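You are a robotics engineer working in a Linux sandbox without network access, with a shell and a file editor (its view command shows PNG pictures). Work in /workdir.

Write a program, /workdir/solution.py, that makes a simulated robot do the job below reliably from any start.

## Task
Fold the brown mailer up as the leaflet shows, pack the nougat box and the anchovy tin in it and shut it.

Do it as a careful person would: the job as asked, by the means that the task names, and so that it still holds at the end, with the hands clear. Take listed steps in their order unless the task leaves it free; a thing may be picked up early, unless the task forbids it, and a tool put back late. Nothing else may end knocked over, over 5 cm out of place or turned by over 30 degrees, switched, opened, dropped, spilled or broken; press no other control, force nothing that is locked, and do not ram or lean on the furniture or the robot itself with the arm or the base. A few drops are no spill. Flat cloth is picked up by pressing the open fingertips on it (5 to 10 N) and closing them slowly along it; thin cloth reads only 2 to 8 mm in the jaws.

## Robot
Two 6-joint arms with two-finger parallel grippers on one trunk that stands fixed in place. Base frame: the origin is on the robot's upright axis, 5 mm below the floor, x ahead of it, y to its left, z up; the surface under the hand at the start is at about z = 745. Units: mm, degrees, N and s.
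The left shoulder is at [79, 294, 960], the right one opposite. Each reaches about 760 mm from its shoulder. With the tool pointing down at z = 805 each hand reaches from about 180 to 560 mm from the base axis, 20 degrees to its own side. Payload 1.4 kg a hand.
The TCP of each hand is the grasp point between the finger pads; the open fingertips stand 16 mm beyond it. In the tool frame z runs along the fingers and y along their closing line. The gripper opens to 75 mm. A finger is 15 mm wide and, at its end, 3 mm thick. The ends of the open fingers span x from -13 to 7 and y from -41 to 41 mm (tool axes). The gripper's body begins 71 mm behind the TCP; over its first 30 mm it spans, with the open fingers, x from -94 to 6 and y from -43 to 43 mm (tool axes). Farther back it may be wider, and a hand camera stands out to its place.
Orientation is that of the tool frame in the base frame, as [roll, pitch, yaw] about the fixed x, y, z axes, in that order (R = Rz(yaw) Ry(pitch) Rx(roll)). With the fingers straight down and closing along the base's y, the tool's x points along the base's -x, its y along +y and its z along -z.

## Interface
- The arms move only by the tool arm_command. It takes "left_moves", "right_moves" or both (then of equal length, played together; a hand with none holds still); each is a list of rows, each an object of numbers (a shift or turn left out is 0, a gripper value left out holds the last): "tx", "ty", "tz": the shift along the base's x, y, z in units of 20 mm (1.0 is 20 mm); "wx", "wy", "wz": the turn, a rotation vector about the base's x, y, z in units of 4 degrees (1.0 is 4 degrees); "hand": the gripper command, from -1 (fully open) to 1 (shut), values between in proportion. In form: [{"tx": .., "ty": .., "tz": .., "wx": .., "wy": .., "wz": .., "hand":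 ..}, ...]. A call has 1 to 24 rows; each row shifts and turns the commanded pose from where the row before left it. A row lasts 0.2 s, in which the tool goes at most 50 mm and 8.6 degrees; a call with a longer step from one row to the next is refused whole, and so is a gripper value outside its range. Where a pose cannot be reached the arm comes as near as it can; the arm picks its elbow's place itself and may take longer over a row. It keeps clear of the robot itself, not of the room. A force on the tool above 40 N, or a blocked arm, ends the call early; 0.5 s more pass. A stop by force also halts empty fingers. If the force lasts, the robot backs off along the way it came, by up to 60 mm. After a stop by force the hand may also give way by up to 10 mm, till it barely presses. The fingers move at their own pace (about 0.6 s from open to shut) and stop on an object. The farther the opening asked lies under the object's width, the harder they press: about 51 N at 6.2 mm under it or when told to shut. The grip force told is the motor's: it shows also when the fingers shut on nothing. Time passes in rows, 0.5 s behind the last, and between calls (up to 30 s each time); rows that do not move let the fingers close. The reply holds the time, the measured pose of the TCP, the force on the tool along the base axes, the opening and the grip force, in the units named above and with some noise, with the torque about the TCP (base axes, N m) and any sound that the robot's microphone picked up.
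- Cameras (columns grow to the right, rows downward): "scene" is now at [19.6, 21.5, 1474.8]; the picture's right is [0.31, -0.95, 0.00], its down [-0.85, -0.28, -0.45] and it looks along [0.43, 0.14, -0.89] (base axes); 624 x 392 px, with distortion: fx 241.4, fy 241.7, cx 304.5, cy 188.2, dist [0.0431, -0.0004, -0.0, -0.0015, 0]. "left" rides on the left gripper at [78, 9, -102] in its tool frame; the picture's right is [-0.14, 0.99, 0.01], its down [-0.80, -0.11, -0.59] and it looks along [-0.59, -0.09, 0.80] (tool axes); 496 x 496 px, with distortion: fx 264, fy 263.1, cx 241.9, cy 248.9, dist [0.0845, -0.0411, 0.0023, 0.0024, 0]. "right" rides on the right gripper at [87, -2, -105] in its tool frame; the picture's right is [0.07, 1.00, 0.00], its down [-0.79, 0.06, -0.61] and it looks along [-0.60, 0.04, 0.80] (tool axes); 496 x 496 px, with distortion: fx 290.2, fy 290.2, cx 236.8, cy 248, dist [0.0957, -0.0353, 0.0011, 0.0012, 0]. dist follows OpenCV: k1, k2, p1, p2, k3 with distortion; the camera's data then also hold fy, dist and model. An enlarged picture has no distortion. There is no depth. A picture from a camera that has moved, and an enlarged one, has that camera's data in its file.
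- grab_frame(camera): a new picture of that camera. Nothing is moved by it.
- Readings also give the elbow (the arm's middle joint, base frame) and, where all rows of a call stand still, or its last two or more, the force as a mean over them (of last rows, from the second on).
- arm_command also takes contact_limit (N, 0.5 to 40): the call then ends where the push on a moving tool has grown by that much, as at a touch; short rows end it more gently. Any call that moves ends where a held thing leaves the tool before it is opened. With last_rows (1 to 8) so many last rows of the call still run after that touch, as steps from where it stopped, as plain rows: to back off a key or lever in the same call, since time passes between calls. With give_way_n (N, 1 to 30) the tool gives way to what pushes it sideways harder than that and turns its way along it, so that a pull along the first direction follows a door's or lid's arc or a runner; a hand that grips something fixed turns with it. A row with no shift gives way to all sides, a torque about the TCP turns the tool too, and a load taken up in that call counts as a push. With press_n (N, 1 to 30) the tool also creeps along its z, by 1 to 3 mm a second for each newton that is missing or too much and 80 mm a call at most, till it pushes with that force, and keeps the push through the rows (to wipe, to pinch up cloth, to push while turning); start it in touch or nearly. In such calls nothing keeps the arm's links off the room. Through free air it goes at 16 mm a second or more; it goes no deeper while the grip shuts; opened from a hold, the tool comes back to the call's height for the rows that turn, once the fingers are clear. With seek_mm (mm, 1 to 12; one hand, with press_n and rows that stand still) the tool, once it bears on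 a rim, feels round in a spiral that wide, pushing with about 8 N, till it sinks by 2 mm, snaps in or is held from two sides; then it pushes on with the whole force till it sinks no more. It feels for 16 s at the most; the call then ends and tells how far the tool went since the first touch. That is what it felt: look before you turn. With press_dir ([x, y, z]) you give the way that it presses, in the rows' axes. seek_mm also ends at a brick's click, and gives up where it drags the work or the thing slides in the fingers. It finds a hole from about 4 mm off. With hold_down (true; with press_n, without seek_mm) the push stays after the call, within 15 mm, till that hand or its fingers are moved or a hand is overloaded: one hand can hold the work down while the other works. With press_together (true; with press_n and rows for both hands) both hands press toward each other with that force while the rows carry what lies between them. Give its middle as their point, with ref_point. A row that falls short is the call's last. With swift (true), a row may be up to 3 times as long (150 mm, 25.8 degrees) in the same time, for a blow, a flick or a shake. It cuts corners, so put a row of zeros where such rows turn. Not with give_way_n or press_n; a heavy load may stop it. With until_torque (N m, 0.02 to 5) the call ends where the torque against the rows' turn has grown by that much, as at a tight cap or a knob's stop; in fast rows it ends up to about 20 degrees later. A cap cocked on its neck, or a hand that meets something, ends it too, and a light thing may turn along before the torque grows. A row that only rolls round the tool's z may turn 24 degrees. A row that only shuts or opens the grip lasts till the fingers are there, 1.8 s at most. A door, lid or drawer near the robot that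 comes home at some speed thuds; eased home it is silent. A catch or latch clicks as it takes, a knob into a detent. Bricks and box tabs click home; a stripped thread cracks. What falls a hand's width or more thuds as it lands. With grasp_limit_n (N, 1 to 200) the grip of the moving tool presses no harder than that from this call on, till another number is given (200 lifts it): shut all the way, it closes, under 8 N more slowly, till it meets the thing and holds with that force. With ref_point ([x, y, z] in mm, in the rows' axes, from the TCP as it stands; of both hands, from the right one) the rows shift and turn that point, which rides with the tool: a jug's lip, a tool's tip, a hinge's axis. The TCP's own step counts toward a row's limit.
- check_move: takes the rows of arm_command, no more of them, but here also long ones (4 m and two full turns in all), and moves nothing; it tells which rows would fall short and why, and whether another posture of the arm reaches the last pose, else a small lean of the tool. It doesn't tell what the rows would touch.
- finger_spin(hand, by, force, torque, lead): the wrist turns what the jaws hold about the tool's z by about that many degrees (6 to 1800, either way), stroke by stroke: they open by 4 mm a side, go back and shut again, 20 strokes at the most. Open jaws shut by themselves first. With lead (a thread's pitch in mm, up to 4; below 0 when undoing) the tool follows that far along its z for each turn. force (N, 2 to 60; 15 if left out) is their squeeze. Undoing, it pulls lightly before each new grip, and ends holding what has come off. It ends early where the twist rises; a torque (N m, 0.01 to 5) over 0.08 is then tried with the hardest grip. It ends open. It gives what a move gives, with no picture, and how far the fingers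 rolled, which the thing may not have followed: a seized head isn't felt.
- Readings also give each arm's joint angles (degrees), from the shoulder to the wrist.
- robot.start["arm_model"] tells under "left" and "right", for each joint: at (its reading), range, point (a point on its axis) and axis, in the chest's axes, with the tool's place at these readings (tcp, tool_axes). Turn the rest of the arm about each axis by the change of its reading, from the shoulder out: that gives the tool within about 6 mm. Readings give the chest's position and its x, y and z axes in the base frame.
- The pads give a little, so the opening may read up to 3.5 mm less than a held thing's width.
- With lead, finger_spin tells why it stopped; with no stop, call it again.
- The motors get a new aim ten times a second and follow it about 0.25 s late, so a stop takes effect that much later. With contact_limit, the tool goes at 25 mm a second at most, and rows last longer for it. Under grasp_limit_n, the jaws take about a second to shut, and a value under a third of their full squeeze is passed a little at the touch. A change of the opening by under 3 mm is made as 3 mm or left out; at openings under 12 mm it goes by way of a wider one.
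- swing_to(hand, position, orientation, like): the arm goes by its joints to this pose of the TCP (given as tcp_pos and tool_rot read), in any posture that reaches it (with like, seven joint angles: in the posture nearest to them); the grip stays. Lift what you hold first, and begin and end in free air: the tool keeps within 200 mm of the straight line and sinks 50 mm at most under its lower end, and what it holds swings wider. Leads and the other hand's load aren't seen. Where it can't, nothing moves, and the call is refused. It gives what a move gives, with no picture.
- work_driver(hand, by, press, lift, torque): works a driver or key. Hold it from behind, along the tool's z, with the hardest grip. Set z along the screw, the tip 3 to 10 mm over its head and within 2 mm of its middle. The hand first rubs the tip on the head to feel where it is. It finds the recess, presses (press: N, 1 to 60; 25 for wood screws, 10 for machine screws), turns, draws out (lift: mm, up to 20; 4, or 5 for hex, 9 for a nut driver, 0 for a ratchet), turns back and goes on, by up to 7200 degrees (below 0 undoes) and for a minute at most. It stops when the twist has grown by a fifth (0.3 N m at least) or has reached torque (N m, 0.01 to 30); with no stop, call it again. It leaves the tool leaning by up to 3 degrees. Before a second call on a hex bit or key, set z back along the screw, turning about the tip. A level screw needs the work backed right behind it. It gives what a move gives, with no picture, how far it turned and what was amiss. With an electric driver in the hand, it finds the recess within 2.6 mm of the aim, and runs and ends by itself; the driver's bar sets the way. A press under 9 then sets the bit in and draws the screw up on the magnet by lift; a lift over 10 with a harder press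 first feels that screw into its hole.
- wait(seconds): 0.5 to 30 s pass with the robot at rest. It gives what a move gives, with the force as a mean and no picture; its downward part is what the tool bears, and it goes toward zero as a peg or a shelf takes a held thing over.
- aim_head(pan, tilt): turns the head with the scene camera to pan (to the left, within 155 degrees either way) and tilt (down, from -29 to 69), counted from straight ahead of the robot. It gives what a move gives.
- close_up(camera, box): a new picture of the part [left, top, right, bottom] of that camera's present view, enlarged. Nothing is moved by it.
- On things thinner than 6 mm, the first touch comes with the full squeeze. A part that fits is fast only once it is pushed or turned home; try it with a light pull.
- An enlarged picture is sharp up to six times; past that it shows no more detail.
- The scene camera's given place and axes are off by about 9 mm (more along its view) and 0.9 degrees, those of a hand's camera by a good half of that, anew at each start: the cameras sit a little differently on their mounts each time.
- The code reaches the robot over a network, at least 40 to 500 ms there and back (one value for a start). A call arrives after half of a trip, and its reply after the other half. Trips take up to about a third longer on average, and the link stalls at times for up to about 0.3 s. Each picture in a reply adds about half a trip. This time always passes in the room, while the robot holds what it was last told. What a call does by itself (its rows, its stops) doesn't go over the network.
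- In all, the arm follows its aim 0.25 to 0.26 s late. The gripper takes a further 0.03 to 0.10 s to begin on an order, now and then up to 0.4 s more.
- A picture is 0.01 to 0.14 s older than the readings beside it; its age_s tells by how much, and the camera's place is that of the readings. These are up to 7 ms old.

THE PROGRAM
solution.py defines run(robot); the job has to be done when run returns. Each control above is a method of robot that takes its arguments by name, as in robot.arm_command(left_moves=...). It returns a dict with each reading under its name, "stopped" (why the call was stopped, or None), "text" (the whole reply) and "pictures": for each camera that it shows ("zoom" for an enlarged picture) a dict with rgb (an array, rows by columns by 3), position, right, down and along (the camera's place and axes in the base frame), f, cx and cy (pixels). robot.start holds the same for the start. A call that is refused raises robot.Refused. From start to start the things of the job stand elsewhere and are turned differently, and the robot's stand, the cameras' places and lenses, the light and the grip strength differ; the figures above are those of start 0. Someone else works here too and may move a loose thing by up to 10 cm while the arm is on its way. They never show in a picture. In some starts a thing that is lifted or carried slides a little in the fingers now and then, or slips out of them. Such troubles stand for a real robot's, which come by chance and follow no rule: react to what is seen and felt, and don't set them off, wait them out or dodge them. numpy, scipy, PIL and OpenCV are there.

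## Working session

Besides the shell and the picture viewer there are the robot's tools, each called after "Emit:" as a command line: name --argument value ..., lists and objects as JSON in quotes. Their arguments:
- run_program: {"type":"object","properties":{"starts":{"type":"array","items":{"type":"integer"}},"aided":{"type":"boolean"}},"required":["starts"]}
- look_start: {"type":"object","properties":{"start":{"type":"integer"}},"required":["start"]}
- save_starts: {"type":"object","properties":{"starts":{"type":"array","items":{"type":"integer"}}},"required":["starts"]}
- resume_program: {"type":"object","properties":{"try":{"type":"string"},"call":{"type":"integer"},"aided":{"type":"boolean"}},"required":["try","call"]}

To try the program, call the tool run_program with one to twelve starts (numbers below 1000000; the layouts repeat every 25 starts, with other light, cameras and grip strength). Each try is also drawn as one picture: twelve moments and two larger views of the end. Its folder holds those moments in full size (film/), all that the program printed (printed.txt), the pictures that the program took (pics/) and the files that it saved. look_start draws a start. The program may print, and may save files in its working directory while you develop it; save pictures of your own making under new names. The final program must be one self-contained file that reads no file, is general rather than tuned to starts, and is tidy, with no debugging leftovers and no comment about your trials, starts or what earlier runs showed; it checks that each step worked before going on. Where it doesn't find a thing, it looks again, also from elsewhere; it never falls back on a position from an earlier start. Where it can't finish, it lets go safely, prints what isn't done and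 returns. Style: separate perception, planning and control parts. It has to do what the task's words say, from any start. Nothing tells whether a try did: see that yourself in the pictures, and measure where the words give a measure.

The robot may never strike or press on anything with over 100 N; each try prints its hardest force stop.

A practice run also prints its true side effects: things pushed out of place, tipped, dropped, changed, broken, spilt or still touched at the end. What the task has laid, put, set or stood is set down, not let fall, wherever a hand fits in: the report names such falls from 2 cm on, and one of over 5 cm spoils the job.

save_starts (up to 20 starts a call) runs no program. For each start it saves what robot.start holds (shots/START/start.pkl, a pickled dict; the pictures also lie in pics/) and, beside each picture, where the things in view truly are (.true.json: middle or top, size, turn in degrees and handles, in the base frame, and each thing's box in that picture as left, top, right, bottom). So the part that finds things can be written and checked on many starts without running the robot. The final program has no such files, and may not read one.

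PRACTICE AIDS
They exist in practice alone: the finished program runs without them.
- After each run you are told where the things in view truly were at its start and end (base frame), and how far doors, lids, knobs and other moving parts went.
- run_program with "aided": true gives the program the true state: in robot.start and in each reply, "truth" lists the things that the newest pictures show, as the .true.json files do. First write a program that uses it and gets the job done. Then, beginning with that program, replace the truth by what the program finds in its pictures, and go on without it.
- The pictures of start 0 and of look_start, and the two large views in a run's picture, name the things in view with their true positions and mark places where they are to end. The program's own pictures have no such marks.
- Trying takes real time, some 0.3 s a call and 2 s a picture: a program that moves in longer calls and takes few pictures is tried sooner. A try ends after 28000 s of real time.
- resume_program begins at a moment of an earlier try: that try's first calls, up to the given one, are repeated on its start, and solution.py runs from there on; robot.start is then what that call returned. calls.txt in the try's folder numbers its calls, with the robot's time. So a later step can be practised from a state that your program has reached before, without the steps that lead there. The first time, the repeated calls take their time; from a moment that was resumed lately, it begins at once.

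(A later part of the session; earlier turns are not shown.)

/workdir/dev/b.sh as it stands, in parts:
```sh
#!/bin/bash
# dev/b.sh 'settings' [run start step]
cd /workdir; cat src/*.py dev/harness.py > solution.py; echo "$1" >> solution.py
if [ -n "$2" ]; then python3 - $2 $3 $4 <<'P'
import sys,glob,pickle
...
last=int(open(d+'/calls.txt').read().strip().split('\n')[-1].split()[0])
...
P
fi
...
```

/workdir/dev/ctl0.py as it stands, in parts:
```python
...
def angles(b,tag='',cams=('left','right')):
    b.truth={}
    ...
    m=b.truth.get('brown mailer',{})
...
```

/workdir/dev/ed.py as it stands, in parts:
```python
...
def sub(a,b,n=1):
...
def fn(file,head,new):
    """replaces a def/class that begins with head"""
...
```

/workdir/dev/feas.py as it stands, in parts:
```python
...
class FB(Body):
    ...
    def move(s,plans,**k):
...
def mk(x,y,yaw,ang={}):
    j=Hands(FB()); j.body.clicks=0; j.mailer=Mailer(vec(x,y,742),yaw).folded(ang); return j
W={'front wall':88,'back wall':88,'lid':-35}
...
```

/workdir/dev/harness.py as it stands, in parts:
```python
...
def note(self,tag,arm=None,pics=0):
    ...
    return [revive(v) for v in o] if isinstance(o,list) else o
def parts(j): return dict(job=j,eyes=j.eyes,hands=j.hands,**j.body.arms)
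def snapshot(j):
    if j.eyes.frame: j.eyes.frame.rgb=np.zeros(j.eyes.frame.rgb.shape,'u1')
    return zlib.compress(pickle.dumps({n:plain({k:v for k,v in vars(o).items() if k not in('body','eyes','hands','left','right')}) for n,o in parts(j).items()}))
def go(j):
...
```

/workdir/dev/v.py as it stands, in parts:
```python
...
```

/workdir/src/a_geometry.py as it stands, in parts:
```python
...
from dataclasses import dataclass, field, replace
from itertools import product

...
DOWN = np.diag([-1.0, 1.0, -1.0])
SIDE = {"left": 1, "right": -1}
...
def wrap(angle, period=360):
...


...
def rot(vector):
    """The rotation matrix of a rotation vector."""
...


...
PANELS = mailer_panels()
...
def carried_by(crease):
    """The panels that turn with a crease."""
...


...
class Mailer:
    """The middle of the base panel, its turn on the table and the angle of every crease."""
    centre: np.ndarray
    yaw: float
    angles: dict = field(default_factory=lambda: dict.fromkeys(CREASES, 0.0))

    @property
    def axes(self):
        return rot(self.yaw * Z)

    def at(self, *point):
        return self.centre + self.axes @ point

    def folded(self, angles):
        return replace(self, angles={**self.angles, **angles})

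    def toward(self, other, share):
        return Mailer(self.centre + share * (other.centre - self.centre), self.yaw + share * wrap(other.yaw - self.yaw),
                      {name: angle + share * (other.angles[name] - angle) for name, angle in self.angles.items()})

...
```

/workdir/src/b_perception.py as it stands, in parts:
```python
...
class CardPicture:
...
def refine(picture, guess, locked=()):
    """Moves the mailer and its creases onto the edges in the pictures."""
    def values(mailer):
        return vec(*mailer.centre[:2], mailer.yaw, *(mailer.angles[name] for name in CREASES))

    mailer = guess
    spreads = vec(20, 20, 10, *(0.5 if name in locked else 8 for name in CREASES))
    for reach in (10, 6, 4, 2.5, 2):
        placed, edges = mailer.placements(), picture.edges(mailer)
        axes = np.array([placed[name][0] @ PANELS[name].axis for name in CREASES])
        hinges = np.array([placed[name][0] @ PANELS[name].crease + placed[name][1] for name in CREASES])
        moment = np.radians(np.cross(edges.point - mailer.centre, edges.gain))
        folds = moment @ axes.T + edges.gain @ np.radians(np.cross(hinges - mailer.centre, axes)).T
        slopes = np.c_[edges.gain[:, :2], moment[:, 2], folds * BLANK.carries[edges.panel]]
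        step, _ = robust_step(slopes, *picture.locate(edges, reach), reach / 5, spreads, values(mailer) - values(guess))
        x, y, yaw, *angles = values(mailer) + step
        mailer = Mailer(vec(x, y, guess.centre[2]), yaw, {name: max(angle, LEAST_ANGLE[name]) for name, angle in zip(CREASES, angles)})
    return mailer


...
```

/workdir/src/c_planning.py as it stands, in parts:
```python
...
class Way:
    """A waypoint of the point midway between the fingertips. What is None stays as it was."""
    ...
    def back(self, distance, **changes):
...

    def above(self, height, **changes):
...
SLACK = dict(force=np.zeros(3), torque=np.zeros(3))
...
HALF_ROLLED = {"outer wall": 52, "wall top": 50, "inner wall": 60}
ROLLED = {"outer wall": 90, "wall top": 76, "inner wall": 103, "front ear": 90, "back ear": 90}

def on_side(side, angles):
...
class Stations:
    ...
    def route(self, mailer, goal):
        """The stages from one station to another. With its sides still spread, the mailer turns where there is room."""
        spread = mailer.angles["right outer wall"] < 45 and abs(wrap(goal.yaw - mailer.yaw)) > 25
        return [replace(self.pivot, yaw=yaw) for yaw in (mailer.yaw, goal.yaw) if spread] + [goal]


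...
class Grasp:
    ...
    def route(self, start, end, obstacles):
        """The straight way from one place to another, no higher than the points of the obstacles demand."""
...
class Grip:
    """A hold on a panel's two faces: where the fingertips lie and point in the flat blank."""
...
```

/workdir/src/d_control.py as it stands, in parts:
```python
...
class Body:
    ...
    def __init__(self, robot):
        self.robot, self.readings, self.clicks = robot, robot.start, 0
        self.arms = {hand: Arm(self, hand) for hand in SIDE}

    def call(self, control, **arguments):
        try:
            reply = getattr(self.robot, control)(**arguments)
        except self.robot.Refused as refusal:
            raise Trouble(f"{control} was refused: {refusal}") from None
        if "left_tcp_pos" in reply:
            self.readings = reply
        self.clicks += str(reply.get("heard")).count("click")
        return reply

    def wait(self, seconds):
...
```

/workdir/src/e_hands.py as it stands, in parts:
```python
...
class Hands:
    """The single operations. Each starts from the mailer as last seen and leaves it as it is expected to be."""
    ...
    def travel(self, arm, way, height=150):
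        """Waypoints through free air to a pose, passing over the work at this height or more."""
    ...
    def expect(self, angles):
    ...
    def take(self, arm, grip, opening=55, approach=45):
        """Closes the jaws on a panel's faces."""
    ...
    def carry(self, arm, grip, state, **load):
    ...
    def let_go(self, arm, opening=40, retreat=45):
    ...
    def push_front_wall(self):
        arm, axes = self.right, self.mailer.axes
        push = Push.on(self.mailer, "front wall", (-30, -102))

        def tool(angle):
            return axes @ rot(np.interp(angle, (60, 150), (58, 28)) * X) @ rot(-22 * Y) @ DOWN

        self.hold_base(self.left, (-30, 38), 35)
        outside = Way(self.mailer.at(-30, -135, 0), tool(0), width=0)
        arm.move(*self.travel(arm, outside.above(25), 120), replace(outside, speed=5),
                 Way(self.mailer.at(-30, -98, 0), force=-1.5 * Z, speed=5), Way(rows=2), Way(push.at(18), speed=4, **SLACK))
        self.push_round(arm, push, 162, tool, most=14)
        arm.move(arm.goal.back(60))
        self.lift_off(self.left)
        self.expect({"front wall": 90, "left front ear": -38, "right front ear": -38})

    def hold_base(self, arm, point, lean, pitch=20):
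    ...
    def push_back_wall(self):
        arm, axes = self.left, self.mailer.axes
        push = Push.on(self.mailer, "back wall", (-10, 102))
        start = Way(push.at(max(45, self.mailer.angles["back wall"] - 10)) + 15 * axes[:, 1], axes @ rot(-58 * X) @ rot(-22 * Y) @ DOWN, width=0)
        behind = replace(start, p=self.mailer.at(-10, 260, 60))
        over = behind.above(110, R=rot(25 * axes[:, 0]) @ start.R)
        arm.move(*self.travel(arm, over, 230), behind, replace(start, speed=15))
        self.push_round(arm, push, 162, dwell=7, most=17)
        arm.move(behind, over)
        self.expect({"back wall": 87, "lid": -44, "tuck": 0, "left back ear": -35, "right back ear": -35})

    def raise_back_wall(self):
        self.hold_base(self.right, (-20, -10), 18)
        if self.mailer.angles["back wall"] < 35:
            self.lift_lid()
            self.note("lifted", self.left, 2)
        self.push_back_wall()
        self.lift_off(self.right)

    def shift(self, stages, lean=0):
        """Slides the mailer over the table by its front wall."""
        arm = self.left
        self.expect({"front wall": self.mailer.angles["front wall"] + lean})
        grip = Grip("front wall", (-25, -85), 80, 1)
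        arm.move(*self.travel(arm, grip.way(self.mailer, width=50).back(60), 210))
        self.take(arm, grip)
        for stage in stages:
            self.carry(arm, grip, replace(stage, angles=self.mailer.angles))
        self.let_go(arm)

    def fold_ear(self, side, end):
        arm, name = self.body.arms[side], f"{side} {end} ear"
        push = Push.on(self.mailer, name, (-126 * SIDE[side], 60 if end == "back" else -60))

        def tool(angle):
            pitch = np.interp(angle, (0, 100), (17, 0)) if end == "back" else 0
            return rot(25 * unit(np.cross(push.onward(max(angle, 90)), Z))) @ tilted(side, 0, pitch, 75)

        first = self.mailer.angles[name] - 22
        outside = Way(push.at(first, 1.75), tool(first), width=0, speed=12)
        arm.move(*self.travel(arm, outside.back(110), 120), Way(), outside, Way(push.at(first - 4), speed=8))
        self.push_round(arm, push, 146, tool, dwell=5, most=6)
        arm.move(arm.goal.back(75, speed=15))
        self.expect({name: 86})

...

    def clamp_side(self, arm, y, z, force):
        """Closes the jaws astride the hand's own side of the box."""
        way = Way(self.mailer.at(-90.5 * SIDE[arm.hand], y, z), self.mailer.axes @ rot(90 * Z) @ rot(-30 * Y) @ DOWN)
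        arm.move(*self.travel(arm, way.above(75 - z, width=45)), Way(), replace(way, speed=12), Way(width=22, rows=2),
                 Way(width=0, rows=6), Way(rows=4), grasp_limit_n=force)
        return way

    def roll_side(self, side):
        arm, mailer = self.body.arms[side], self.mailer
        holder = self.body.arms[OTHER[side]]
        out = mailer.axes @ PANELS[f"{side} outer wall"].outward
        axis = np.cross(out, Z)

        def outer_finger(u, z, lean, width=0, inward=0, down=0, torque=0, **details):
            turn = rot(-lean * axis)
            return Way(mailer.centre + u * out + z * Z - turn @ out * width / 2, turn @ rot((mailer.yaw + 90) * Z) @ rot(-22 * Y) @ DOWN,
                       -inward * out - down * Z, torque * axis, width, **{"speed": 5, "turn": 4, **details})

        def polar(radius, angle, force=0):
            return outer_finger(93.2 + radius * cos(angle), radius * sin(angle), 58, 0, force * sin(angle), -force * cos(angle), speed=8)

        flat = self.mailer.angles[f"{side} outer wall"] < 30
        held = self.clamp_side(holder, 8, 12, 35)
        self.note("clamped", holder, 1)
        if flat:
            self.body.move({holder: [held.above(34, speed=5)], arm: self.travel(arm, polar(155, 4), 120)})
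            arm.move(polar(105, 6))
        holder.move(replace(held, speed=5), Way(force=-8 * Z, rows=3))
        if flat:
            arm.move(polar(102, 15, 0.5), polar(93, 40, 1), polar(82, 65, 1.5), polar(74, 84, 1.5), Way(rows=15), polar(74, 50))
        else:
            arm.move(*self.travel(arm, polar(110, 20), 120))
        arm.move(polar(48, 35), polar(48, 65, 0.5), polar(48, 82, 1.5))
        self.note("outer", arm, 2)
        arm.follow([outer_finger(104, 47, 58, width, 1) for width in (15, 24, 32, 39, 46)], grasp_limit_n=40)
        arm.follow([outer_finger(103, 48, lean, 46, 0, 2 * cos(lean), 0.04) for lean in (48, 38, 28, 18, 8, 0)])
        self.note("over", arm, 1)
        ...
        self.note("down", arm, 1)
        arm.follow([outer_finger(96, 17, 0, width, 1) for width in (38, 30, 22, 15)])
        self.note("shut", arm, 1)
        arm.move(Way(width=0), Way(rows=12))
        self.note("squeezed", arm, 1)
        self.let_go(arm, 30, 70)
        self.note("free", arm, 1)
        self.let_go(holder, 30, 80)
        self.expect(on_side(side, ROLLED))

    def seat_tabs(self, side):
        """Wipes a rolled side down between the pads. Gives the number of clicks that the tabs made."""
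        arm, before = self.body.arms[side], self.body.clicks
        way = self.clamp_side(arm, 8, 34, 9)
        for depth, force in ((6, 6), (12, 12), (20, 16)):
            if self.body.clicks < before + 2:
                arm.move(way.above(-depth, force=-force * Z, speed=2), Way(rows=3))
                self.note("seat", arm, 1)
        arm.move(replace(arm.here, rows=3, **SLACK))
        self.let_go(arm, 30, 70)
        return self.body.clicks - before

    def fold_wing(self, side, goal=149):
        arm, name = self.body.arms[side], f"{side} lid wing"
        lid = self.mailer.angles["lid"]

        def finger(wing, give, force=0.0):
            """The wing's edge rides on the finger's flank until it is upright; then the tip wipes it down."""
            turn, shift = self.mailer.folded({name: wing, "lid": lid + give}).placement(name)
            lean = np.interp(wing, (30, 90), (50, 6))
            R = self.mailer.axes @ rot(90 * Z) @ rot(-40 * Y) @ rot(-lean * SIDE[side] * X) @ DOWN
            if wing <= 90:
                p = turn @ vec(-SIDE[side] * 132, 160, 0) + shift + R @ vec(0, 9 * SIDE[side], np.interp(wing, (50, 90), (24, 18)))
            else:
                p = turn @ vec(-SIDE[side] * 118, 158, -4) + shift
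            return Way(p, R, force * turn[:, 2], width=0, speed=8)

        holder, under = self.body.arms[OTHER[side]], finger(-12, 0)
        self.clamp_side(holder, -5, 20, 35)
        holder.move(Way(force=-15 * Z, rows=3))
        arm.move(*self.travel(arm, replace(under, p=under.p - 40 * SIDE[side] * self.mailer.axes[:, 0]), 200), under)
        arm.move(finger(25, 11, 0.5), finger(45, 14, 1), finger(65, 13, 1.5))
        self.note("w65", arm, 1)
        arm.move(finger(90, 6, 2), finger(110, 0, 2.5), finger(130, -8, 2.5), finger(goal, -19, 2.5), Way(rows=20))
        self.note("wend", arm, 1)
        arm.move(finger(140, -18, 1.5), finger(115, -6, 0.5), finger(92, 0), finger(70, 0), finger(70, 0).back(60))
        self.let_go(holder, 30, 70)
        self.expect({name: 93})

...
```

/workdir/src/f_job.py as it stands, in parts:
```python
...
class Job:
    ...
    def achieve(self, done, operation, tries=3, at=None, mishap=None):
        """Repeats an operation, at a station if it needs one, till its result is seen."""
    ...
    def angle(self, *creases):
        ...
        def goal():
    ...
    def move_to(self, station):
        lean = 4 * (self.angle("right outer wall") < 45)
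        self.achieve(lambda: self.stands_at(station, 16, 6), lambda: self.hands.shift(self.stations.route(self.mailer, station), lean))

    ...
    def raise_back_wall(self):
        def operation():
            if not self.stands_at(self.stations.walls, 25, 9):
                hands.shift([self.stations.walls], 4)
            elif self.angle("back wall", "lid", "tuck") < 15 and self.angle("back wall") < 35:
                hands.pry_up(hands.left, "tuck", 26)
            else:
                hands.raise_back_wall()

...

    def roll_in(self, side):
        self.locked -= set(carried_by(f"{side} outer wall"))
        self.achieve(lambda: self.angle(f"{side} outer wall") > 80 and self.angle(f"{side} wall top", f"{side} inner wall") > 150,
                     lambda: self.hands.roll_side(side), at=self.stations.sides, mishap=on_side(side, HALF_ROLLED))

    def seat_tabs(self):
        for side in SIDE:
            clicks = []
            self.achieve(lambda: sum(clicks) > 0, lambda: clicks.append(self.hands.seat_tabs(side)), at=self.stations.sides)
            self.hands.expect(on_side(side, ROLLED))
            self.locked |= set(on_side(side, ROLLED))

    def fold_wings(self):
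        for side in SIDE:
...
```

```bash
cd /workdir && cat > /tmp/e3.py <<'E'
exec(open('/workdir/dev/ed.py').read())
sub('self.hold_base(self.left, (-30, 38), 35)','self.hold_base(self.left, (-25, 15), 35)')
sub('self.hold_base(self.right, (-20, -10), 18)','self.hold_base(self.right, (-15, -13), 18)')
sub('"back wall", (-10, 102))','"back wall", (-10, 109))')
sub('dwell=7, most=17','dwell=7, most=20')
sub('60 if end == "back" else -60','67 if end == "back" else -62')
fn('e','def clamp_side','''
    def astride(self, arm, y, z, pitch=30):
        """A pose with the jaws astride the hand's own side of the box."""
        return Way(self.mailer.at(-90.5 * SIDE[arm.hand], y, z), self.mailer.axes @ rot(90 * Z) @ rot(-pitch * Y) @ DOWN)

    def clamp(self, arm, way, force):
        over = way.above(self.mailer.centre[2] + 75 - way.p[2], width=45)
        arm.move(*self.travel(arm, over), Way(), replace(way, speed=12), Way(width=22, rows=2), Way(width=0, rows=6), Way(rows=4),
                 grasp_limit_n=force)
''')
sub('''        flat = self.mailer.angles[f"{side} outer wall"] < 30
        held = self.clamp_side(holder, 8, 12, 35)
''','''        def on_back_ear(wall, **details):
            hinge, turn, way = mailer.at(0, 54, 0), rot((wall - 90) * mailer.axes[:, 0]), self.astride(holder, 29, 18, 36)
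            return Way(hinge + turn @ (way.p - hinge), turn @ way.R, **details)

        flat, wall = mailer.angles[f"{side} outer wall"] < 30, mailer.angles["back wall"]
        held = on_back_ear(wall)
        self.clamp(holder, held, 35)
''')
sub('''        holder.move(replace(held, speed=5), Way(force=-8 * Z, rows=3))
''','''        holder.move(replace(held, speed=5), Way(force=-10 * Z, rows=3), *map(on_back_ear, np.linspace(wall, 89, 8)))
        self.note("upright", holder, 1)
''')
sub('self.expect(on_side(side, ROLLED))\n\n    def seat','self.expect({"back wall": 88, **on_side(side, ROLLED)})\n\n    def seat')
sub('''        way = self.clamp_side(arm, 8, 34, 9)
''','''        way = self.astride(arm, 8, 34)
        self.clamp(arm, way, 9)
''')
sub('self.clamp_side(holder, -5, 20, 35)','self.clamp(holder, self.astride(holder, -5, 20), 35)')
E
python3 /tmp/e3.py; sed -i "s/('r',W,/('r',{**W,'back wall':70},/" dev/feas.py; python3 dev/feas.py B "(-95,-85)" "(385,420,470)" "(-10,60)"; python3 dev/feas.py A "(-3,)" "(395,470)" "(70,160)"; dev/b.sh 'UPTO=99' 060 29 6
```

```text
B yaw -95 [-10, 60]
385 .        eg      
420 .        .       
470 .        .       
B yaw -85 [-10, 60]
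385 .        .       
420 .        .       
470 .        .       
A yaw -3 [70, 160]
395 .        .       
470 .        .       
resume 060_start29 519
```

Emit:
resume_program --try "060_start29" --call 519 --aided true

```text
start 29: the program ran to its end; ended at 997 s after 126 calls; force stops 0; side effects: none; picture: runs/061_start29/film.png
truly, at the start (base frame, mm): brown mailer middle [405.0, 170.0, 734.0], turned -174.0 degrees; nougat box middle [393.0, 462.0, 741.0], turned 31.0 degrees; brown mailer inside top [406.0, 166.0, 736.0], turned -174.0 degrees; anchovy tin middle [382.0, -194.0, 743.0], turned 121.0 degrees; brown mailer right lid wing middle [320.0, -8.0, 734.0], turned to 0.0 degrees (shut 90.0, open 0.0); brown mailer right back ear middle [301.0, 76.0, 734.0], turned to 0.0 degrees (shut 90.0, open 0.0); brown mailer right front ear middle [284.0, 241.0, 734.0], turned to -0.0 degrees (shut 90.0, open 0.0); brown mailer right wall top middle [249.0, 154.0, 734.0], turned to -0.0 degrees (shut 90.0, open 0.0); brown mailer right outer wall middle [282.0, 157.0, 734.0], turned to -0.0 degrees (shut 90.0, open 0.0); brown mailer right inner wall middle [215.0, 150.0, 734.0], turned to -0.0 degrees (shut 90.0, open 0.0); brown mailer lid middle [423.0, 4.0, 734.0], turned to -0.0 degrees (shut 90.0, open 0.0); brown mailer back wall middle [415.0, 86.0, 734.0], turned to -0.0 degrees (shut 90.0, open 0.0); brown mailer front wall middle [396.0, 254.0, 734.0], turned to 0.0 degrees (shut 90.0, open 0.0); brown mailer tuck flap middle [432.0, -75.0, 734.0], turned to -0.0 degrees (shut 90.0, open 0.0); brown mailer left lid wing middle [527.0, 15.0, 734.0], turned to 0.0 degrees (shut 90.0, open 0.0); brown mailer left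 front ear middle [510.0, 265.0, 734.0], turned to -0.0 degrees (shut 90.0, open 0.0)
truly, at the end (base frame, mm): brown mailer middle [414.0, 63.0, 734.0], turned -84.0 degrees; nougat box middle [393.0, 543.0, 741.0], turned 31.0 degrees; brown mailer inside top [418.0, 63.0, 736.0], turned -84.0 degrees; anchovy tin middle [386.0, -411.0, 743.0], turned 120.0 degrees; brown mailer left inner wall middle [394.0, 253.0, 735.0], turned to -0.0 degrees (shut 90.0, open 0.0); brown mailer left wall top middle [397.0, 220.0, 734.0], turned to 0.0 degrees (shut 90.0, open 0.0); brown mailer right inner wall middle [434.0, -127.0, 736.0], turned to 0.9 degrees (shut 90.0, open 0.0); brown mailer left front ear middle [375.0, 151.0, 762.0], turned to 84.7 degrees (shut 90.0, open 0.0); brown mailer left lid wing middle [492.0, 176.0, 835.0], turned to -1.4 degrees (shut 90.0, open 0.0); brown mailer left outer wall middle [401.0, 186.0, 734.0], turned to 0.2 degrees (shut 90.0, open 0.0); brown mailer right wall top middle [430.0, -94.0, 735.0], turned to 1.1 degrees (shut 90.0, open 0.0); brown mailer right front ear middle [395.0, -32.0, 762.0], turned to 84.5 degrees (shut 90.0, open 0.0); brown mailer left back ear middle [435.0, 157.0, 764.0], turned to 86.2 degrees (shut 90.0, open 0.0); brown mailer right outer wall middle [427.0, -61.0, 734.0], turned to 0.5 degrees (shut 90.0, open 0.0); brown mailer right lid wing middle [514.0, -32.0, 836.0], turned to 0.0 degrees (shut 90.0, open 0.0); brown mailer right back ear middle [457.0, -33.0, 764.0], turned to 66.8 degrees (shut 90.0, open 0.0)
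truly, parts that move: brown mailer right lid wing turns from 90 (shut) to 0 (open) degrees: 0 at the start, 0 to 0 on the way, 0 at the end; brown mailer right back ear turns from 90 (shut) to 0 (open) degrees: 0 at the start, -68.9 to 142.4 on the way, 66.8 at the end; brown mailer right front ear turns from 90 (shut) to 0 (open) degrees: -0 at the start, -75.6 to 146.6 on the way, 84.5 at the end; brown mailer right wall top turns from 90 (shut) to 0 (open) degrees: -0 at the start, -0 to 1.3 on the way, 1.1 at the end; brown mailer right outer wall turns from 90 (shut) to 0 (open) degrees: -0 at the start, -0 to 0.8 on the way, 0.5 at the end; brown mailer right inner wall turns from 90 (shut) to 0 (open) degrees: -0 at the start, -0 to 1 on the way, 0.9 at the end; brown mailer lid turns from 90 (shut) to 0 (open) degrees: -0 at the start, -71.7 to 6.9 on the way, -38.3 at the end; brown mailer back wall turns from 90 (shut) to 0 (open) degrees: -0 at the start, -0 to 158.3 on the way, 88.5 at the end
```

```bash
cd /workdir && cut -c1-170 runs/061_start29/out.txt | head -100
```

```text
== 6 roll in the right side #0 t788 cpu1
. clamped #3 t796 l e[-1 -3 1] F[0 0 0] w2.4 | 403 56 -89 bw=66 fw=88 lbe=90 lfe=85 l=-38 rbe=83 rfe=84 t=-2
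. upright #7 t807 l e[-2 -5 0] F[0 0 -10] w2.4 | 411 52 -86 tilt1 bw=90 lbe=86
. outer #11 t819 r e[-3 2 4] F[0 1 0] w0.0 | 411 52 -86 tilt1 rfe=93
. over #24 t832 r e[0 3 0] F[0 0 -1] w45.9 | 412 53 -85 rfe=86
. down #30 t836 r e[1 1 0] F[1 1 -2] w45.9 | 412 53 -85 rfe=91
. shut #35 t841 r e[0 2 0] F[0 1 0] w15.0 | 409 54 -87 fw=90 rfe=96
. squeezed #37 t845 r e[-3 -2 -2] F[0 1 0] w2.1 | 406 59 -89 fw=92 lbe=90 rbe=77 rfe=90
. free #39 t848 r e[1 1 0] F[0 0 0] w30.0 | 406 59 -89 rbe=66 rfe=84
LOOK #42 t855 q0.97 407 57 -90 (+1 -2 -2 -1) fw=93 bw=88 t=-11 rbe=66
. clamped #45 t867 l e[-3 -2 1] F[0 0 0] w2.4 | 406 57 -89 bw=88
. upright #49 t878 l e[-5 -3 0] F[0 0 -10] w2.4 | 422 50 -79 bw=90 lbe=80
. outer #53 t890 r e[-3 2 2] F[0 1 0] w0.0 | 416 53 -83 lbe=84 rfe=98
. over #66 t902 r e[1 3 -1] F[0 0 -1] w45.9 | 415 53 -83 rfe=86
. down #72 t907 r e[1 2 1] F[1 1 -2] w46.2 | 415 53 -83 rfe=94
. shut #77 t912 r e[0 1 -1] F[0 1 0] w15.0 | 411 57 -86 lbe=87 rfe=92
. squeezed #79 t915 r e[-2 -2 -2] F[0 1 0] w2.1 | 410 61 -87 rfe=88
. free #81 t919 r e[1 1 -1] F[0 0 0] w30.0 | 410 61 -87 rfe=84
LOOK #84 t926 q0.97 410 58 -87 (+0 -3 -2 -0) t=-5
. clamped #87 t937 l e[-3 -3 1] F[0 0 0] w2.4 | 410 59 -87 bw=88 lbe=89
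. upright #91 t948 l e[-6 -3 0] F[0 0 -10] w2.4 | 426 52 -77 lbe=80
. outer #95 t959 r e[-2 2 3] F[0 1 0] w0.0 | 420 55 -80 bw=90 lbe=83 rfe=98
. over #108 t972 r e[0 3 0] F[0 0 -1] w45.9 | 419 55 -81 rfe=86
. down #114 t976 r e[3 1 1] F[1 1 -2] w45.9 | 419 55 -81 rfe=92
. shut #119 t982 r e[-2 2 -1] F[0 1 0] w15.0 | 415 60 -83 lbe=86
. squeezed #121 t986 r e[-3 -3 -1] F[0 1 0] w2.1 | 414 63 -84 rfe=87
. free #123 t989 r e[3 2 0] F[0 0 0] w30.0 | 414 63 -84 rfe=84
LOOK #126 t997 q0.97 414 60 -85 (+0 -3 -2 -1)
EXC Trouble('it did not take') ['<lambda>:1631', 'roll_in:1877', 'achieve:1657']
```

```bash
cd /workdir && cat > /tmp/e.py <<'E'
exec(open('/workdir/dev/ed.py').read())
sub('''            arm.move(polar(105, 6))
''','''            self.note("lifted", arm, 2)
            arm.move(polar(105, 6))
            self.note("under", arm, 1)
''')
E
python3 /tmp/e.py; cat >> dev/harness.py <<'E'
def stop_at(tag):
    def n(self,t,*a):
        note(self,t,*a)
        if t==tag: raise SystemError
    Hands.note=n
E
dev/b.sh 'stop_at("upright")' 060 29 6
```

```text
resume 060_start29 519
```

Emit:
resume_program --try "060_start29" --call 519 --aided true

```text
start 29: the program ran to its end; ended at 808 s after 10 calls; force stops 0; side effects: parcel left back ear is still touched; picture: runs/062_start29/film.png
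truly, at the start (base frame, mm): brown mailer middle [405.0, 170.0, 734.0], turned -174.0 degrees; nougat box middle [393.0, 462.0, 741.0], turned 31.0 degrees; brown mailer inside top [406.0, 166.0, 736.0], turned -174.0 degrees; anchovy tin middle [382.0, -194.0, 743.0], turned 121.0 degrees; brown mailer right lid wing middle [320.0, -8.0, 734.0], turned to 0.0 degrees (shut 90.0, open 0.0); brown mailer right back ear middle [301.0, 76.0, 734.0], turned to 0.0 degrees (shut 90.0, open 0.0); brown mailer right front ear middle [284.0, 241.0, 734.0], turned to -0.0 degrees (shut 90.0, open 0.0); brown mailer right wall top middle [249.0, 154.0, 734.0], turned to -0.0 degrees (shut 90.0, open 0.0); brown mailer right outer wall middle [282.0, 157.0, 734.0], turned to -0.0 degrees (shut 90.0, open 0.0); brown mailer right inner wall middle [215.0, 150.0, 734.0], turned to -0.0 degrees (shut 90.0, open 0.0); brown mailer lid middle [423.0, 4.0, 734.0], turned to -0.0 degrees (shut 90.0, open 0.0); brown mailer back wall middle [415.0, 86.0, 734.0], turned to -0.0 degrees (shut 90.0, open 0.0); brown mailer front wall middle [396.0, 254.0, 734.0], turned to 0.0 degrees (shut 90.0, open 0.0); brown mailer tuck flap middle [432.0, -75.0, 734.0], turned to -0.0 degrees (shut 90.0, open 0.0); brown mailer left lid wing middle [527.0, 15.0, 734.0], turned to 0.0 degrees (shut 90.0, open 0.0); brown mailer left front ear middle [510.0, 265.0, 734.0], turned to -0.0 degrees (shut 90.0, open 0.0)
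truly, at the end (base frame, mm): brown mailer middle [412.0, 52.0, 736.0], turned -86.0 degrees; brown mailer inside top [416.0, 52.0, 737.0], turned -86.0 degrees; anchovy tin middle [386.0, -411.0, 743.0], turned 120.0 degrees; brown mailer left back ear middle [435.0, 146.0, 763.0], turned to 86.2 degrees (shut 90.0, open 0.0); brown mailer right inner wall middle [425.0, -139.0, 741.0], turned to 1.0 degrees (shut 90.0, open 0.0); brown mailer left outer wall middle [403.0, 175.0, 734.0], turned to 0.9 degrees (shut 90.0, open 0.0); brown mailer left front ear middle [374.0, 142.0, 764.0], turned to 84.9 degrees (shut 90.0, open 0.0); brown mailer right wall top middle [423.0, -106.0, 739.0], turned to 1.2 degrees (shut 90.0, open 0.0); brown mailer left wall top middle [400.0, 209.0, 734.0], turned to 0.0 degrees (shut 90.0, open 0.0); brown mailer right outer wall middle [420.0, -72.0, 738.0], turned to 0.8 degrees (shut 90.0, open 0.0); brown mailer back wall middle [465.0, 56.0, 766.0], turned to 90.1 degrees (shut 90.0, open 0.0); brown mailer left lid wing middle [491.0, 164.0, 836.0], turned to -1.4 degrees (shut 90.0, open 0.0); brown mailer left inner wall middle [398.0, 242.0, 734.0], turned to -0.0 degrees (shut 90.0, open 0.0); brown mailer right front ear middle [387.0, -42.0, 767.0], turned to 84.4 degrees (shut 90.0, open 0.0); brown mailer front wall middle [357.0, 48.0, 766.0], turned to 88.3 degrees (shut 90.0, open 0.0); brown mailer right back ear middle [448.0, -38.0, 766.0], turned to 82.7 degrees (shut 90.0, open 0.0)
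truly, parts that move: brown mailer right lid wing turns from 90 (shut) to 0 (open) degrees: 0 at the start, 0 to 0 on the way, 0 at the end; brown mailer right back ear turns from 90 (shut) to 0 (open) degrees: 0 at the start, 0 to 82.8 on the way, 82.7 at the end; brown mailer right front ear turns from 90 (shut) to 0 (open) degrees: -0 at the start, -0 to 84.5 on the way, 84.4 at the end; brown mailer right wall top turns from 90 (shut) to 0 (open) degrees: -0 at the start, -0 to 1.2 on the way, 1.2 at the end; brown mailer right outer wall turns from 90 (shut) to 0 (open) degrees: -0 at the start, -0 to 0.8 on the way, 0.8 at the end; brown mailer right inner wall turns from 90 (shut) to 0 (open) degrees: -0 at the start, -0 to 1 on the way, 1 at the end; brown mailer lid turns from 90 (shut) to 0 (open) degrees: -0 at the start, -38.4 to -0 on the way, -38.4 at the end; brown mailer back wall turns from 90 (shut) to 0 (open) degrees: -0 at the start, -0 to 90.1 on the way, 90.1 at the end
```

```bash
cd /workdir && cut -c1-170 runs/062_start29/out.txt | head -100; python3 dev/v.py 062 29 . 3 0.8
```

```text
== 6 roll in the right side #0 t788 cpu0
. clamped #3 t796 l e[-1 -3 1] F[0 0 0] w2.4 | 403 56 -89 bw=66 fw=88 lbe=90 lfe=85 l=-38 rbe=83 rfe=84 t=-2
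. lifted #5 t801 r e[-6 -2 -2] F[0 0 0] w0.0 | 421 49 -78 tilt6 lbe=77
. under #8 t803 r e[-5 -2 -1] F[0 0 0] w0.0 | 421 49 -77 tilt6
. upright #10 t808 l e[-1 -5 0] F[0 0 -10] w2.4 | 412 52 -86 tilt1 bw=90 lbe=86
EXC SystemError() ['<lambda>:1633', 'roll_in:1879', 'achieve:1651', '<lambda>:1880', 'roll_side:1478', 'n:1992']
```

View /workdir/dev/m.png

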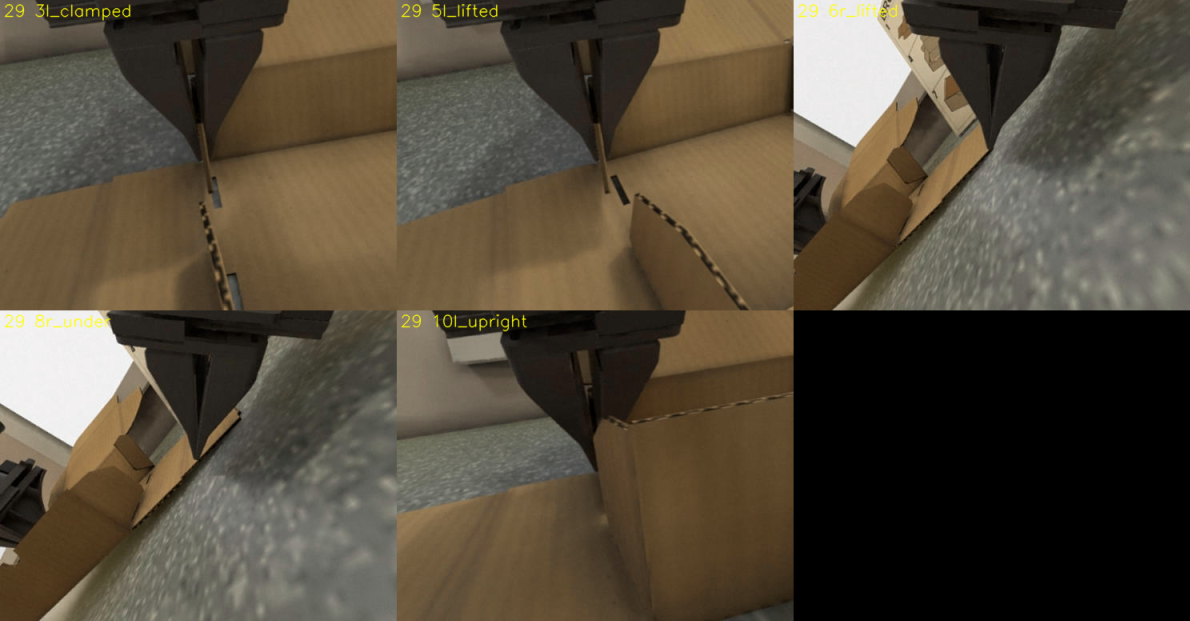

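```bash
cd /workdir && cat > /tmp/e.py <<'E'
exec(open('/workdir/dev/ed.py').read())
sub('''        def on_back_ear(wall, **details):
            hinge, turn, way = mailer.at(0, 54, 0), rot((wall - 90) * mailer.axes[:, 0]), self.astride(holder, 29, 18, 36)
            return Way(hinge + turn @ (way.p - hinge), turn @ way.R, **details)

        flat, wall = mailer.angles[f"{side} outer wall"] < 30, mailer.angles["back wall"]
        held = on_back_ear(wall)
''','''        flat, held = mailer.angles[f"{side} outer wall"] < 30, self.astride(holder, 8, 12)
''')
sub('''Way(force=-10 * Z, rows=3), *map(on_back_ear, np.linspace(wall, 89, 8)))
        self.note("upright", holder, 1)
''','''Way(force=-10 * Z, rows=3))
''')
sub('''            self.note("lifted", arm, 2)
            arm.move(polar(105, 6))
            self.note("under", arm, 1)
''','''            self.note("lifted", arm, 1)
            arm.move(polar(105, 6))
''')
sub('''    def roll_side(self, side):''','''    def draw_back_wall(self, arm):
        """Draws the back wall upright by its ear, as the lid's weight makes it sag."""
        hinge, upright = self.mailer.at(*PANELS["back wall"].crease), self.astride(arm, 29, 18, 36)
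        turns = [rot((wall - 90) * self.mailer.axes[:, 0]) for wall in np.linspace(self.mailer.angles["back wall"], 89, 8)]
        ways = [Way(hinge + turn @ (upright.p - hinge), turn @ upright.R) for turn in turns]
        self.clamp(arm, ways[0], 35)
        arm.move(Way(force=-10 * Z, rows=3), *ways)
        self.body.wait(5)
        self.note("upright", arm, 1)
        self.let_go(arm, 30, 70)
        self.expect({"back wall": 88})

    def roll_side(self, side):''')
sub('self.expect({"back wall": 88, **on_side(side, ROLLED)})','self.expect(on_side(side, ROLLED))')
fn('e','def shift','''
    def shift(self, stages):
        """Slides the mailer over the table by its front wall, which is set upright by that."""
        arm, grip = self.left, Grip("front wall", (-25, -85), 80, 1)
        arm.move(*self.travel(arm, grip.way(self.mailer, width=50).back(60), 210))
        self.take(arm, grip)
        if self.mailer.spread:
            self.carry(arm, grip, {"front wall": 92})
        for stage in stages:
            self.carry(arm, grip, replace(stage, angles=self.mailer.angles))
        self.let_go(arm)
''')
sub('''    def at(self, *point):''','''    @property
    def spread(self):
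        """Whether its sides still lie flat."""
        return self.angles["right outer wall"] < 30

    def at(self, *point):''')
sub('''        spread = mailer.angles["right outer wall"] < 45 and abs(wrap(goal.yaw - mailer.yaw)) > 25
        return [replace(self.pivot, yaw=yaw) for yaw in (mailer.yaw, goal.yaw) if spread] + [goal]''','''        sweeping = mailer.spread and abs(wrap(goal.yaw - mailer.yaw)) > 25
        return [replace(self.pivot, yaw=yaw) for yaw in (mailer.yaw, goal.yaw) if sweeping] + [goal]''')
sub('''        lean = 4 * (self.angle("right outer wall") < 45)
''','')
sub('self.stations.route(self.mailer, station), lean))','self.stations.route(self.mailer, station)))')
sub('hands.shift([self.stations.walls], 4)','hands.shift([self.stations.walls])')
fn('f','def roll_in','''
    def roll_in(self, side):
        def operation():
            if self.angle("back wall") < 84.5:
                self.hands.draw_back_wall(self.hands.left)
            else:
                self.hands.roll_side(side)

        self.locked -= set(carried_by(f"{side} outer wall"))
        self.achieve(lambda: self.angle(f"{side} outer wall") > 80 and self.angle(f"{side} wall top", f"{side} inner wall") > 150,
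                     operation, 5, at=self.stations.sides, mishap=on_side(side, HALF_ROLLED))
''')
E
python3 /tmp/e.py; dev/b.sh '' 060 29 6
```

```text
resume 060_start29 519
```

Emit:
resume_program --try "060_start29" --call 519 --aided true

```text
start 29: the program ran to its end; ended at 1037 s after 136 calls; force stops 0; side effects: none; picture: runs/063_start29/film.png
truly, at the start (base frame, mm): brown mailer middle [405.0, 170.0, 734.0], turned -174.0 degrees; nougat box middle [393.0, 462.0, 741.0], turned 31.0 degrees; brown mailer inside top [406.0, 166.0, 736.0], turned -174.0 degrees; anchovy tin middle [382.0, -194.0, 743.0], turned 121.0 degrees; brown mailer right lid wing middle [320.0, -8.0, 734.0], turned to 0.0 degrees (shut 90.0, open 0.0); brown mailer right back ear middle [301.0, 76.0, 734.0], turned to 0.0 degrees (shut 90.0, open 0.0); brown mailer right front ear middle [284.0, 241.0, 734.0], turned to -0.0 degrees (shut 90.0, open 0.0); brown mailer right wall top middle [249.0, 154.0, 734.0], turned to -0.0 degrees (shut 90.0, open 0.0); brown mailer right outer wall middle [282.0, 157.0, 734.0], turned to -0.0 degrees (shut 90.0, open 0.0); brown mailer right inner wall middle [215.0, 150.0, 734.0], turned to -0.0 degrees (shut 90.0, open 0.0); brown mailer lid middle [423.0, 4.0, 734.0], turned to -0.0 degrees (shut 90.0, open 0.0); brown mailer back wall middle [415.0, 86.0, 734.0], turned to -0.0 degrees (shut 90.0, open 0.0); brown mailer front wall middle [396.0, 254.0, 734.0], turned to 0.0 degrees (shut 90.0, open 0.0); brown mailer tuck flap middle [432.0, -75.0, 734.0], turned to -0.0 degrees (shut 90.0, open 0.0); brown mailer left lid wing middle [527.0, 15.0, 734.0], turned to 0.0 degrees (shut 90.0, open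 0.0); brown mailer left front ear middle [510.0, 265.0, 734.0], turned to -0.0 degrees (shut 90.0, open 0.0)
truly, at the end (base frame, mm): brown mailer middle [406.0, 49.0, 734.0], turned -90.0 degrees; nougat box middle [393.0, 543.0, 741.0], turned 31.0 degrees; brown mailer inside top [410.0, 49.0, 736.0], turned -90.0 degrees; anchovy tin middle [386.0, -411.0, 743.0], turned 120.0 degrees; brown mailer right wall top middle [406.0, -41.0, 796.0], turned to 83.9 degrees (shut 90.0, open 0.0); brown mailer left wall top middle [406.0, 139.0, 796.0], turned to 80.5 degrees (shut 90.0, open 0.0); brown mailer right lid wing middle [493.0, -55.0, 837.0], turned to 0.0 degrees (shut 90.0, open 0.0); brown mailer right outer wall middle [406.0, -44.0, 765.0], turned to 89.6 degrees (shut 90.0, open 0.0); brown mailer left front ear middle [376.0, 139.0, 764.0], turned to 89.5 degrees (shut 90.0, open 0.0); brown mailer right inner wall middle [406.0, -37.0, 766.0], turned to 95.3 degrees (shut 90.0, open 0.0); brown mailer left outer wall middle [406.0, 143.0, 765.0], turned to 89.6 degrees (shut 90.0, open 0.0); brown mailer left lid wing middle [494.0, 153.0, 836.0], turned to -1.3 degrees (shut 90.0, open 0.0); brown mailer left inner wall middle [406.0, 136.0, 766.0], turned to 98.8 degrees (shut 90.0, open 0.0); brown mailer front wall middle [352.0, 49.0, 764.0], turned to 89.4 degrees (shut 90.0, open 0.0); mailer leaflet middle [637.0, -276.0, 865.0], turned -100.0 degrees; brown mailer lid middle [494.0, 49.0, 836.0], turned to -37.9 degrees (shut 90.0, open 0.0)
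truly, parts that move: brown mailer right lid wing turns from 90 (shut) to 0 (open) degrees: 0 at the start, 0 to 0 on the way, 0 at the end; brown mailer right back ear turns from 90 (shut) to 0 (open) degrees: 0 at the start, 0 to 90.1 on the way, 89.5 at the end; brown mailer right front ear turns from 90 (shut) to 0 (open) degrees: -0 at the start, -0 to 90.1 on the way, 89.5 at the end; brown mailer right wall top turns from 90 (shut) to 0 (open) degrees: -0 at the start, -0 to 99.6 on the way, 83.9 at the end; brown mailer right outer wall turns from 90 (shut) to 0 (open) degrees: -0 at the start, -0 to 90.4 on the way, 89.6 at the end; brown mailer right inner wall turns from 90 (shut) to 0 (open) degrees: -0 at the start, -0 to 105.6 on the way, 95.3 at the end; brown mailer lid turns from 90 (shut) to 0 (open) degrees: -0 at the start, -38.4 to -0 on the way, -37.9 at the end; brown mailer back wall turns from 90 (shut) to 0 (open) degrees: -0 at the start, -0 to 89.4 on the way, 89.3 at the end
```

```bash
cd /workdir && cut -c1-170 runs/063_start29/out.txt | head -100
```

```text
== 6 roll in the right side #0 t788 cpu0
. upright #5 t804 l e[-3 -4 0] F[0 0 -10] w2.4 | 404 56 -89 bw=89 fw=88 lbe=89 lfe=85 l=-38 rbe=83 rfe=84 t=-2
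LOOK #8 t812 q0.98 405 54 -89 (+1 -2 -2 -0) bw=88
. clamped #11 t822 l e[-3 -1 0] F[0 0 0] w2.4 | 405 55 -88 lfe=88
. lifted #13 t827 r e[-6 -1 -2] F[0 0 0] w0.0 | 406 55 -88 tilt1
. outer #19 t843 r e[-3 -1 0] F[0 1 0] w0.0 | 406 60 -87 lfe=90 rbe=88 rfe=88 row=79
. over #32 t855 r e[-1 6 1] F[0 0 -3] w45.9 | 406 60 -87 riw=14 row=90 rwt=99
. down #38 t860 r e[-3 0 -1] F[1 0 -3] w45.9 | 406 60 -87 riw=48
. shut #43 t865 r e[2 5 1] F[0 -1 0] w15.0 | 406 61 -87 riw=99 rwt=74
. squeezed #45 t869 r e[0 1 1] F[0 -1 0] w8.7 | 406 60 -88 riw=106
. free #47 t872 r e[1 2 0] F[0 0 0] w29.7 | 406 60 -88 lbe=90 riw=100 rwt=79
LOOK #50 t879 q0.97 408 57 -89 (+2 -3 -2 -1) fw=88 bw=89 rfe=91(90) rbe=92(90) row=91 rwt=80 riw=86(100)
== 7 roll in the left side #51 t882 cpu4
NOTE 53 ['heard: click, click'] ['roll_side', 'clamp']
. clamped #54 t891 r e[-3 1 0] F[0 0 0] w8.7 | 406 60 -88 lbe=86 lfe=85
. lifted #56 t896 l e[-5 -1 0] F[0 0 0] w0.0 | 403 58 -88 tilt1
. outer #62 t913 l e[-4 -2 1] F[0 -1 0] w0.0 | 406 53 -89 lbe=88 lfe=88 low=81 rwt=81
. over #75 t926 l e[-1 -6 1] F[0 0 -4] w45.9 | 406 53 -89 lbe=90 lfe=90 liw=17 low=90 lwt=100
. down #81 t930 l e[-3 -1 -1] F[1 1 -3] w45.9 | 406 53 -89 liw=50
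. shut #86 t935 l e[2 -6 2] F[0 1 0] w15.3 | 406 53 -89 liw=99 lwt=73
. squeezed #88 t938 l e[1 -3 2] F[0 1 0] w8.7 | 406 54 -89 liw=105 lwt=76
. free #90 t942 l e[4 -4 2] F[0 0 0] w30.0 | 406 54 -89 liw=100 lwt=80
LOOK #93 t948 q0.96 409 51 -89 (+3 -3 -2 -0) lfe=91 lbe=90 low=90 lwt=78(80) liw=102(99) riw=84(98)
== 8 seat the tabs #94 t951 cpu5
NOTE 96 ['heard: click, click'] ['seat_tabs', 'clamp']
LOOK #100 t968 q0.96 409 50 -89 (+3 -2 -2 -0) fw=88 riw=81(98)
. seat #104 t979 r e[-5 -1 5] F[0 0 -6] w9.3 | 406 51 -89
. seat #106 t981 r e[-7 -1 -5] F[0 0 -12] w9.3 | 406 50 -89 riw=98
. seat #108 t983 r e[-11 -2 -12] F[0 0 -16] w9.3 | 406 50 -89 rwt=83
LOOK #112 t991 q0.95 409 50 -90 (+3 -2 -2 -1) riw=80(97)
. seat #116 t1002 r e[-5 0 5] F[0 0 -6] w9.0 | 407 51 -90
. seat #118 t1004 r e[-6 0 10] F[0 0 -12] w9.0 | 407 51 -90
. seat #120 t1006 r e[-8 -1 11] F[0 0 -16] w9.3 | 407 51 -90
LOOK #124 t1014 q0.96 409 48 -90 (+3 -2 -2 -0) riw=79(96)
. seat #128 t1025 r e[-4 0 5] F[0 0 -6] w9.3 | 407 50 -90 riw=97
. seat #130 t1026 r e[-5 0 9] F[0 0 -12] w9.3 | 407 50 -90
. seat #132 t1029 r e[-4 0 3] F[0 0 -16] w9.3 | 407 50 -90
LOOK #136 t1037 q0.96 409 47 -91 (+3 -2 -2 -1) riw=78(95)
EXC Trouble('it did not take') ['seat_tabs:1900', 'achieve:1669']
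```

```bash
cd /workdir && cat > /tmp/e.py <<'E'
exec(open('/workdir/dev/ed.py').read())
sub('"wall top": 76, "inner wall": 103','"wall top": 81, "inner wall": 98')
sub('0.5 if name in locked else 8','0.01 if name in locked else 8')
sub('''        self.robot, self.readings, self.clicks = robot, robot.start, 0
''','''        self.robot, self.readings = robot, robot.start
        self.busy, self.clicks = "left", dict.fromkeys(SIDE, 0)  # the hand that moved last, and the clicks that each has made
''')
sub('''        self.clicks += str(reply.get("heard")).count("click")''','''        self.busy = next((hand for hand in SIDE if f"{hand}_moves" in arguments), self.busy)
        self.clicks[self.busy] += str(reply.get("heard")).count("click")''')
fn('e','def seat_tabs','''
    def seat_tabs(self, side):
        """Wipes a rolled side down between the pads till both its tabs have clicked."""
        arm = self.body.arms[side]
        way = self.astride(arm, 8, 34)
        self.clamp(arm, way, 9)
        for depth, force in ((6, 6), (12, 12), (20, 16)):
            if self.body.clicks[side] < 2:
                arm.move(way.above(-depth, force=-force * Z, speed=2), Way(rows=3))
                self.note("seat", arm, 1)
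        arm.move(replace(arm.here, rows=3, **SLACK))
        self.let_go(arm, 30, 70)
''')
fn('f','def seat_tabs','''
    def seat_tabs(self):
        clicks, turns = self.body.clicks, cycle(sorted(SIDE, key=self.body.clicks.get))
        self.achieve(lambda: sum(clicks.values()) >= 4, lambda: self.hands.seat_tabs(next(turns)), 4, at=self.stations.sides)
        for side in SIDE:
            self.mailer = self.hands.mailer = self.mailer.folded(on_side(side, ROLLED))
            self.locked |= set(on_side(side, ROLLED))
''')
sub('from itertools import product','from itertools import cycle, product')
sub("def parts(j): return dict(job=j,","def parts(j): return dict(job=j,body=j.body,")
sub("('body','eyes','hands','left','right')","('body','eyes','hands','left','right','robot','readings','arms')")
E
python3 /tmp/e.py; sed -i 's/; j.body.clicks=0//' dev/feas.py; dev/b.sh '' 060 29 6
```

```text
resume 060_start29 519
```

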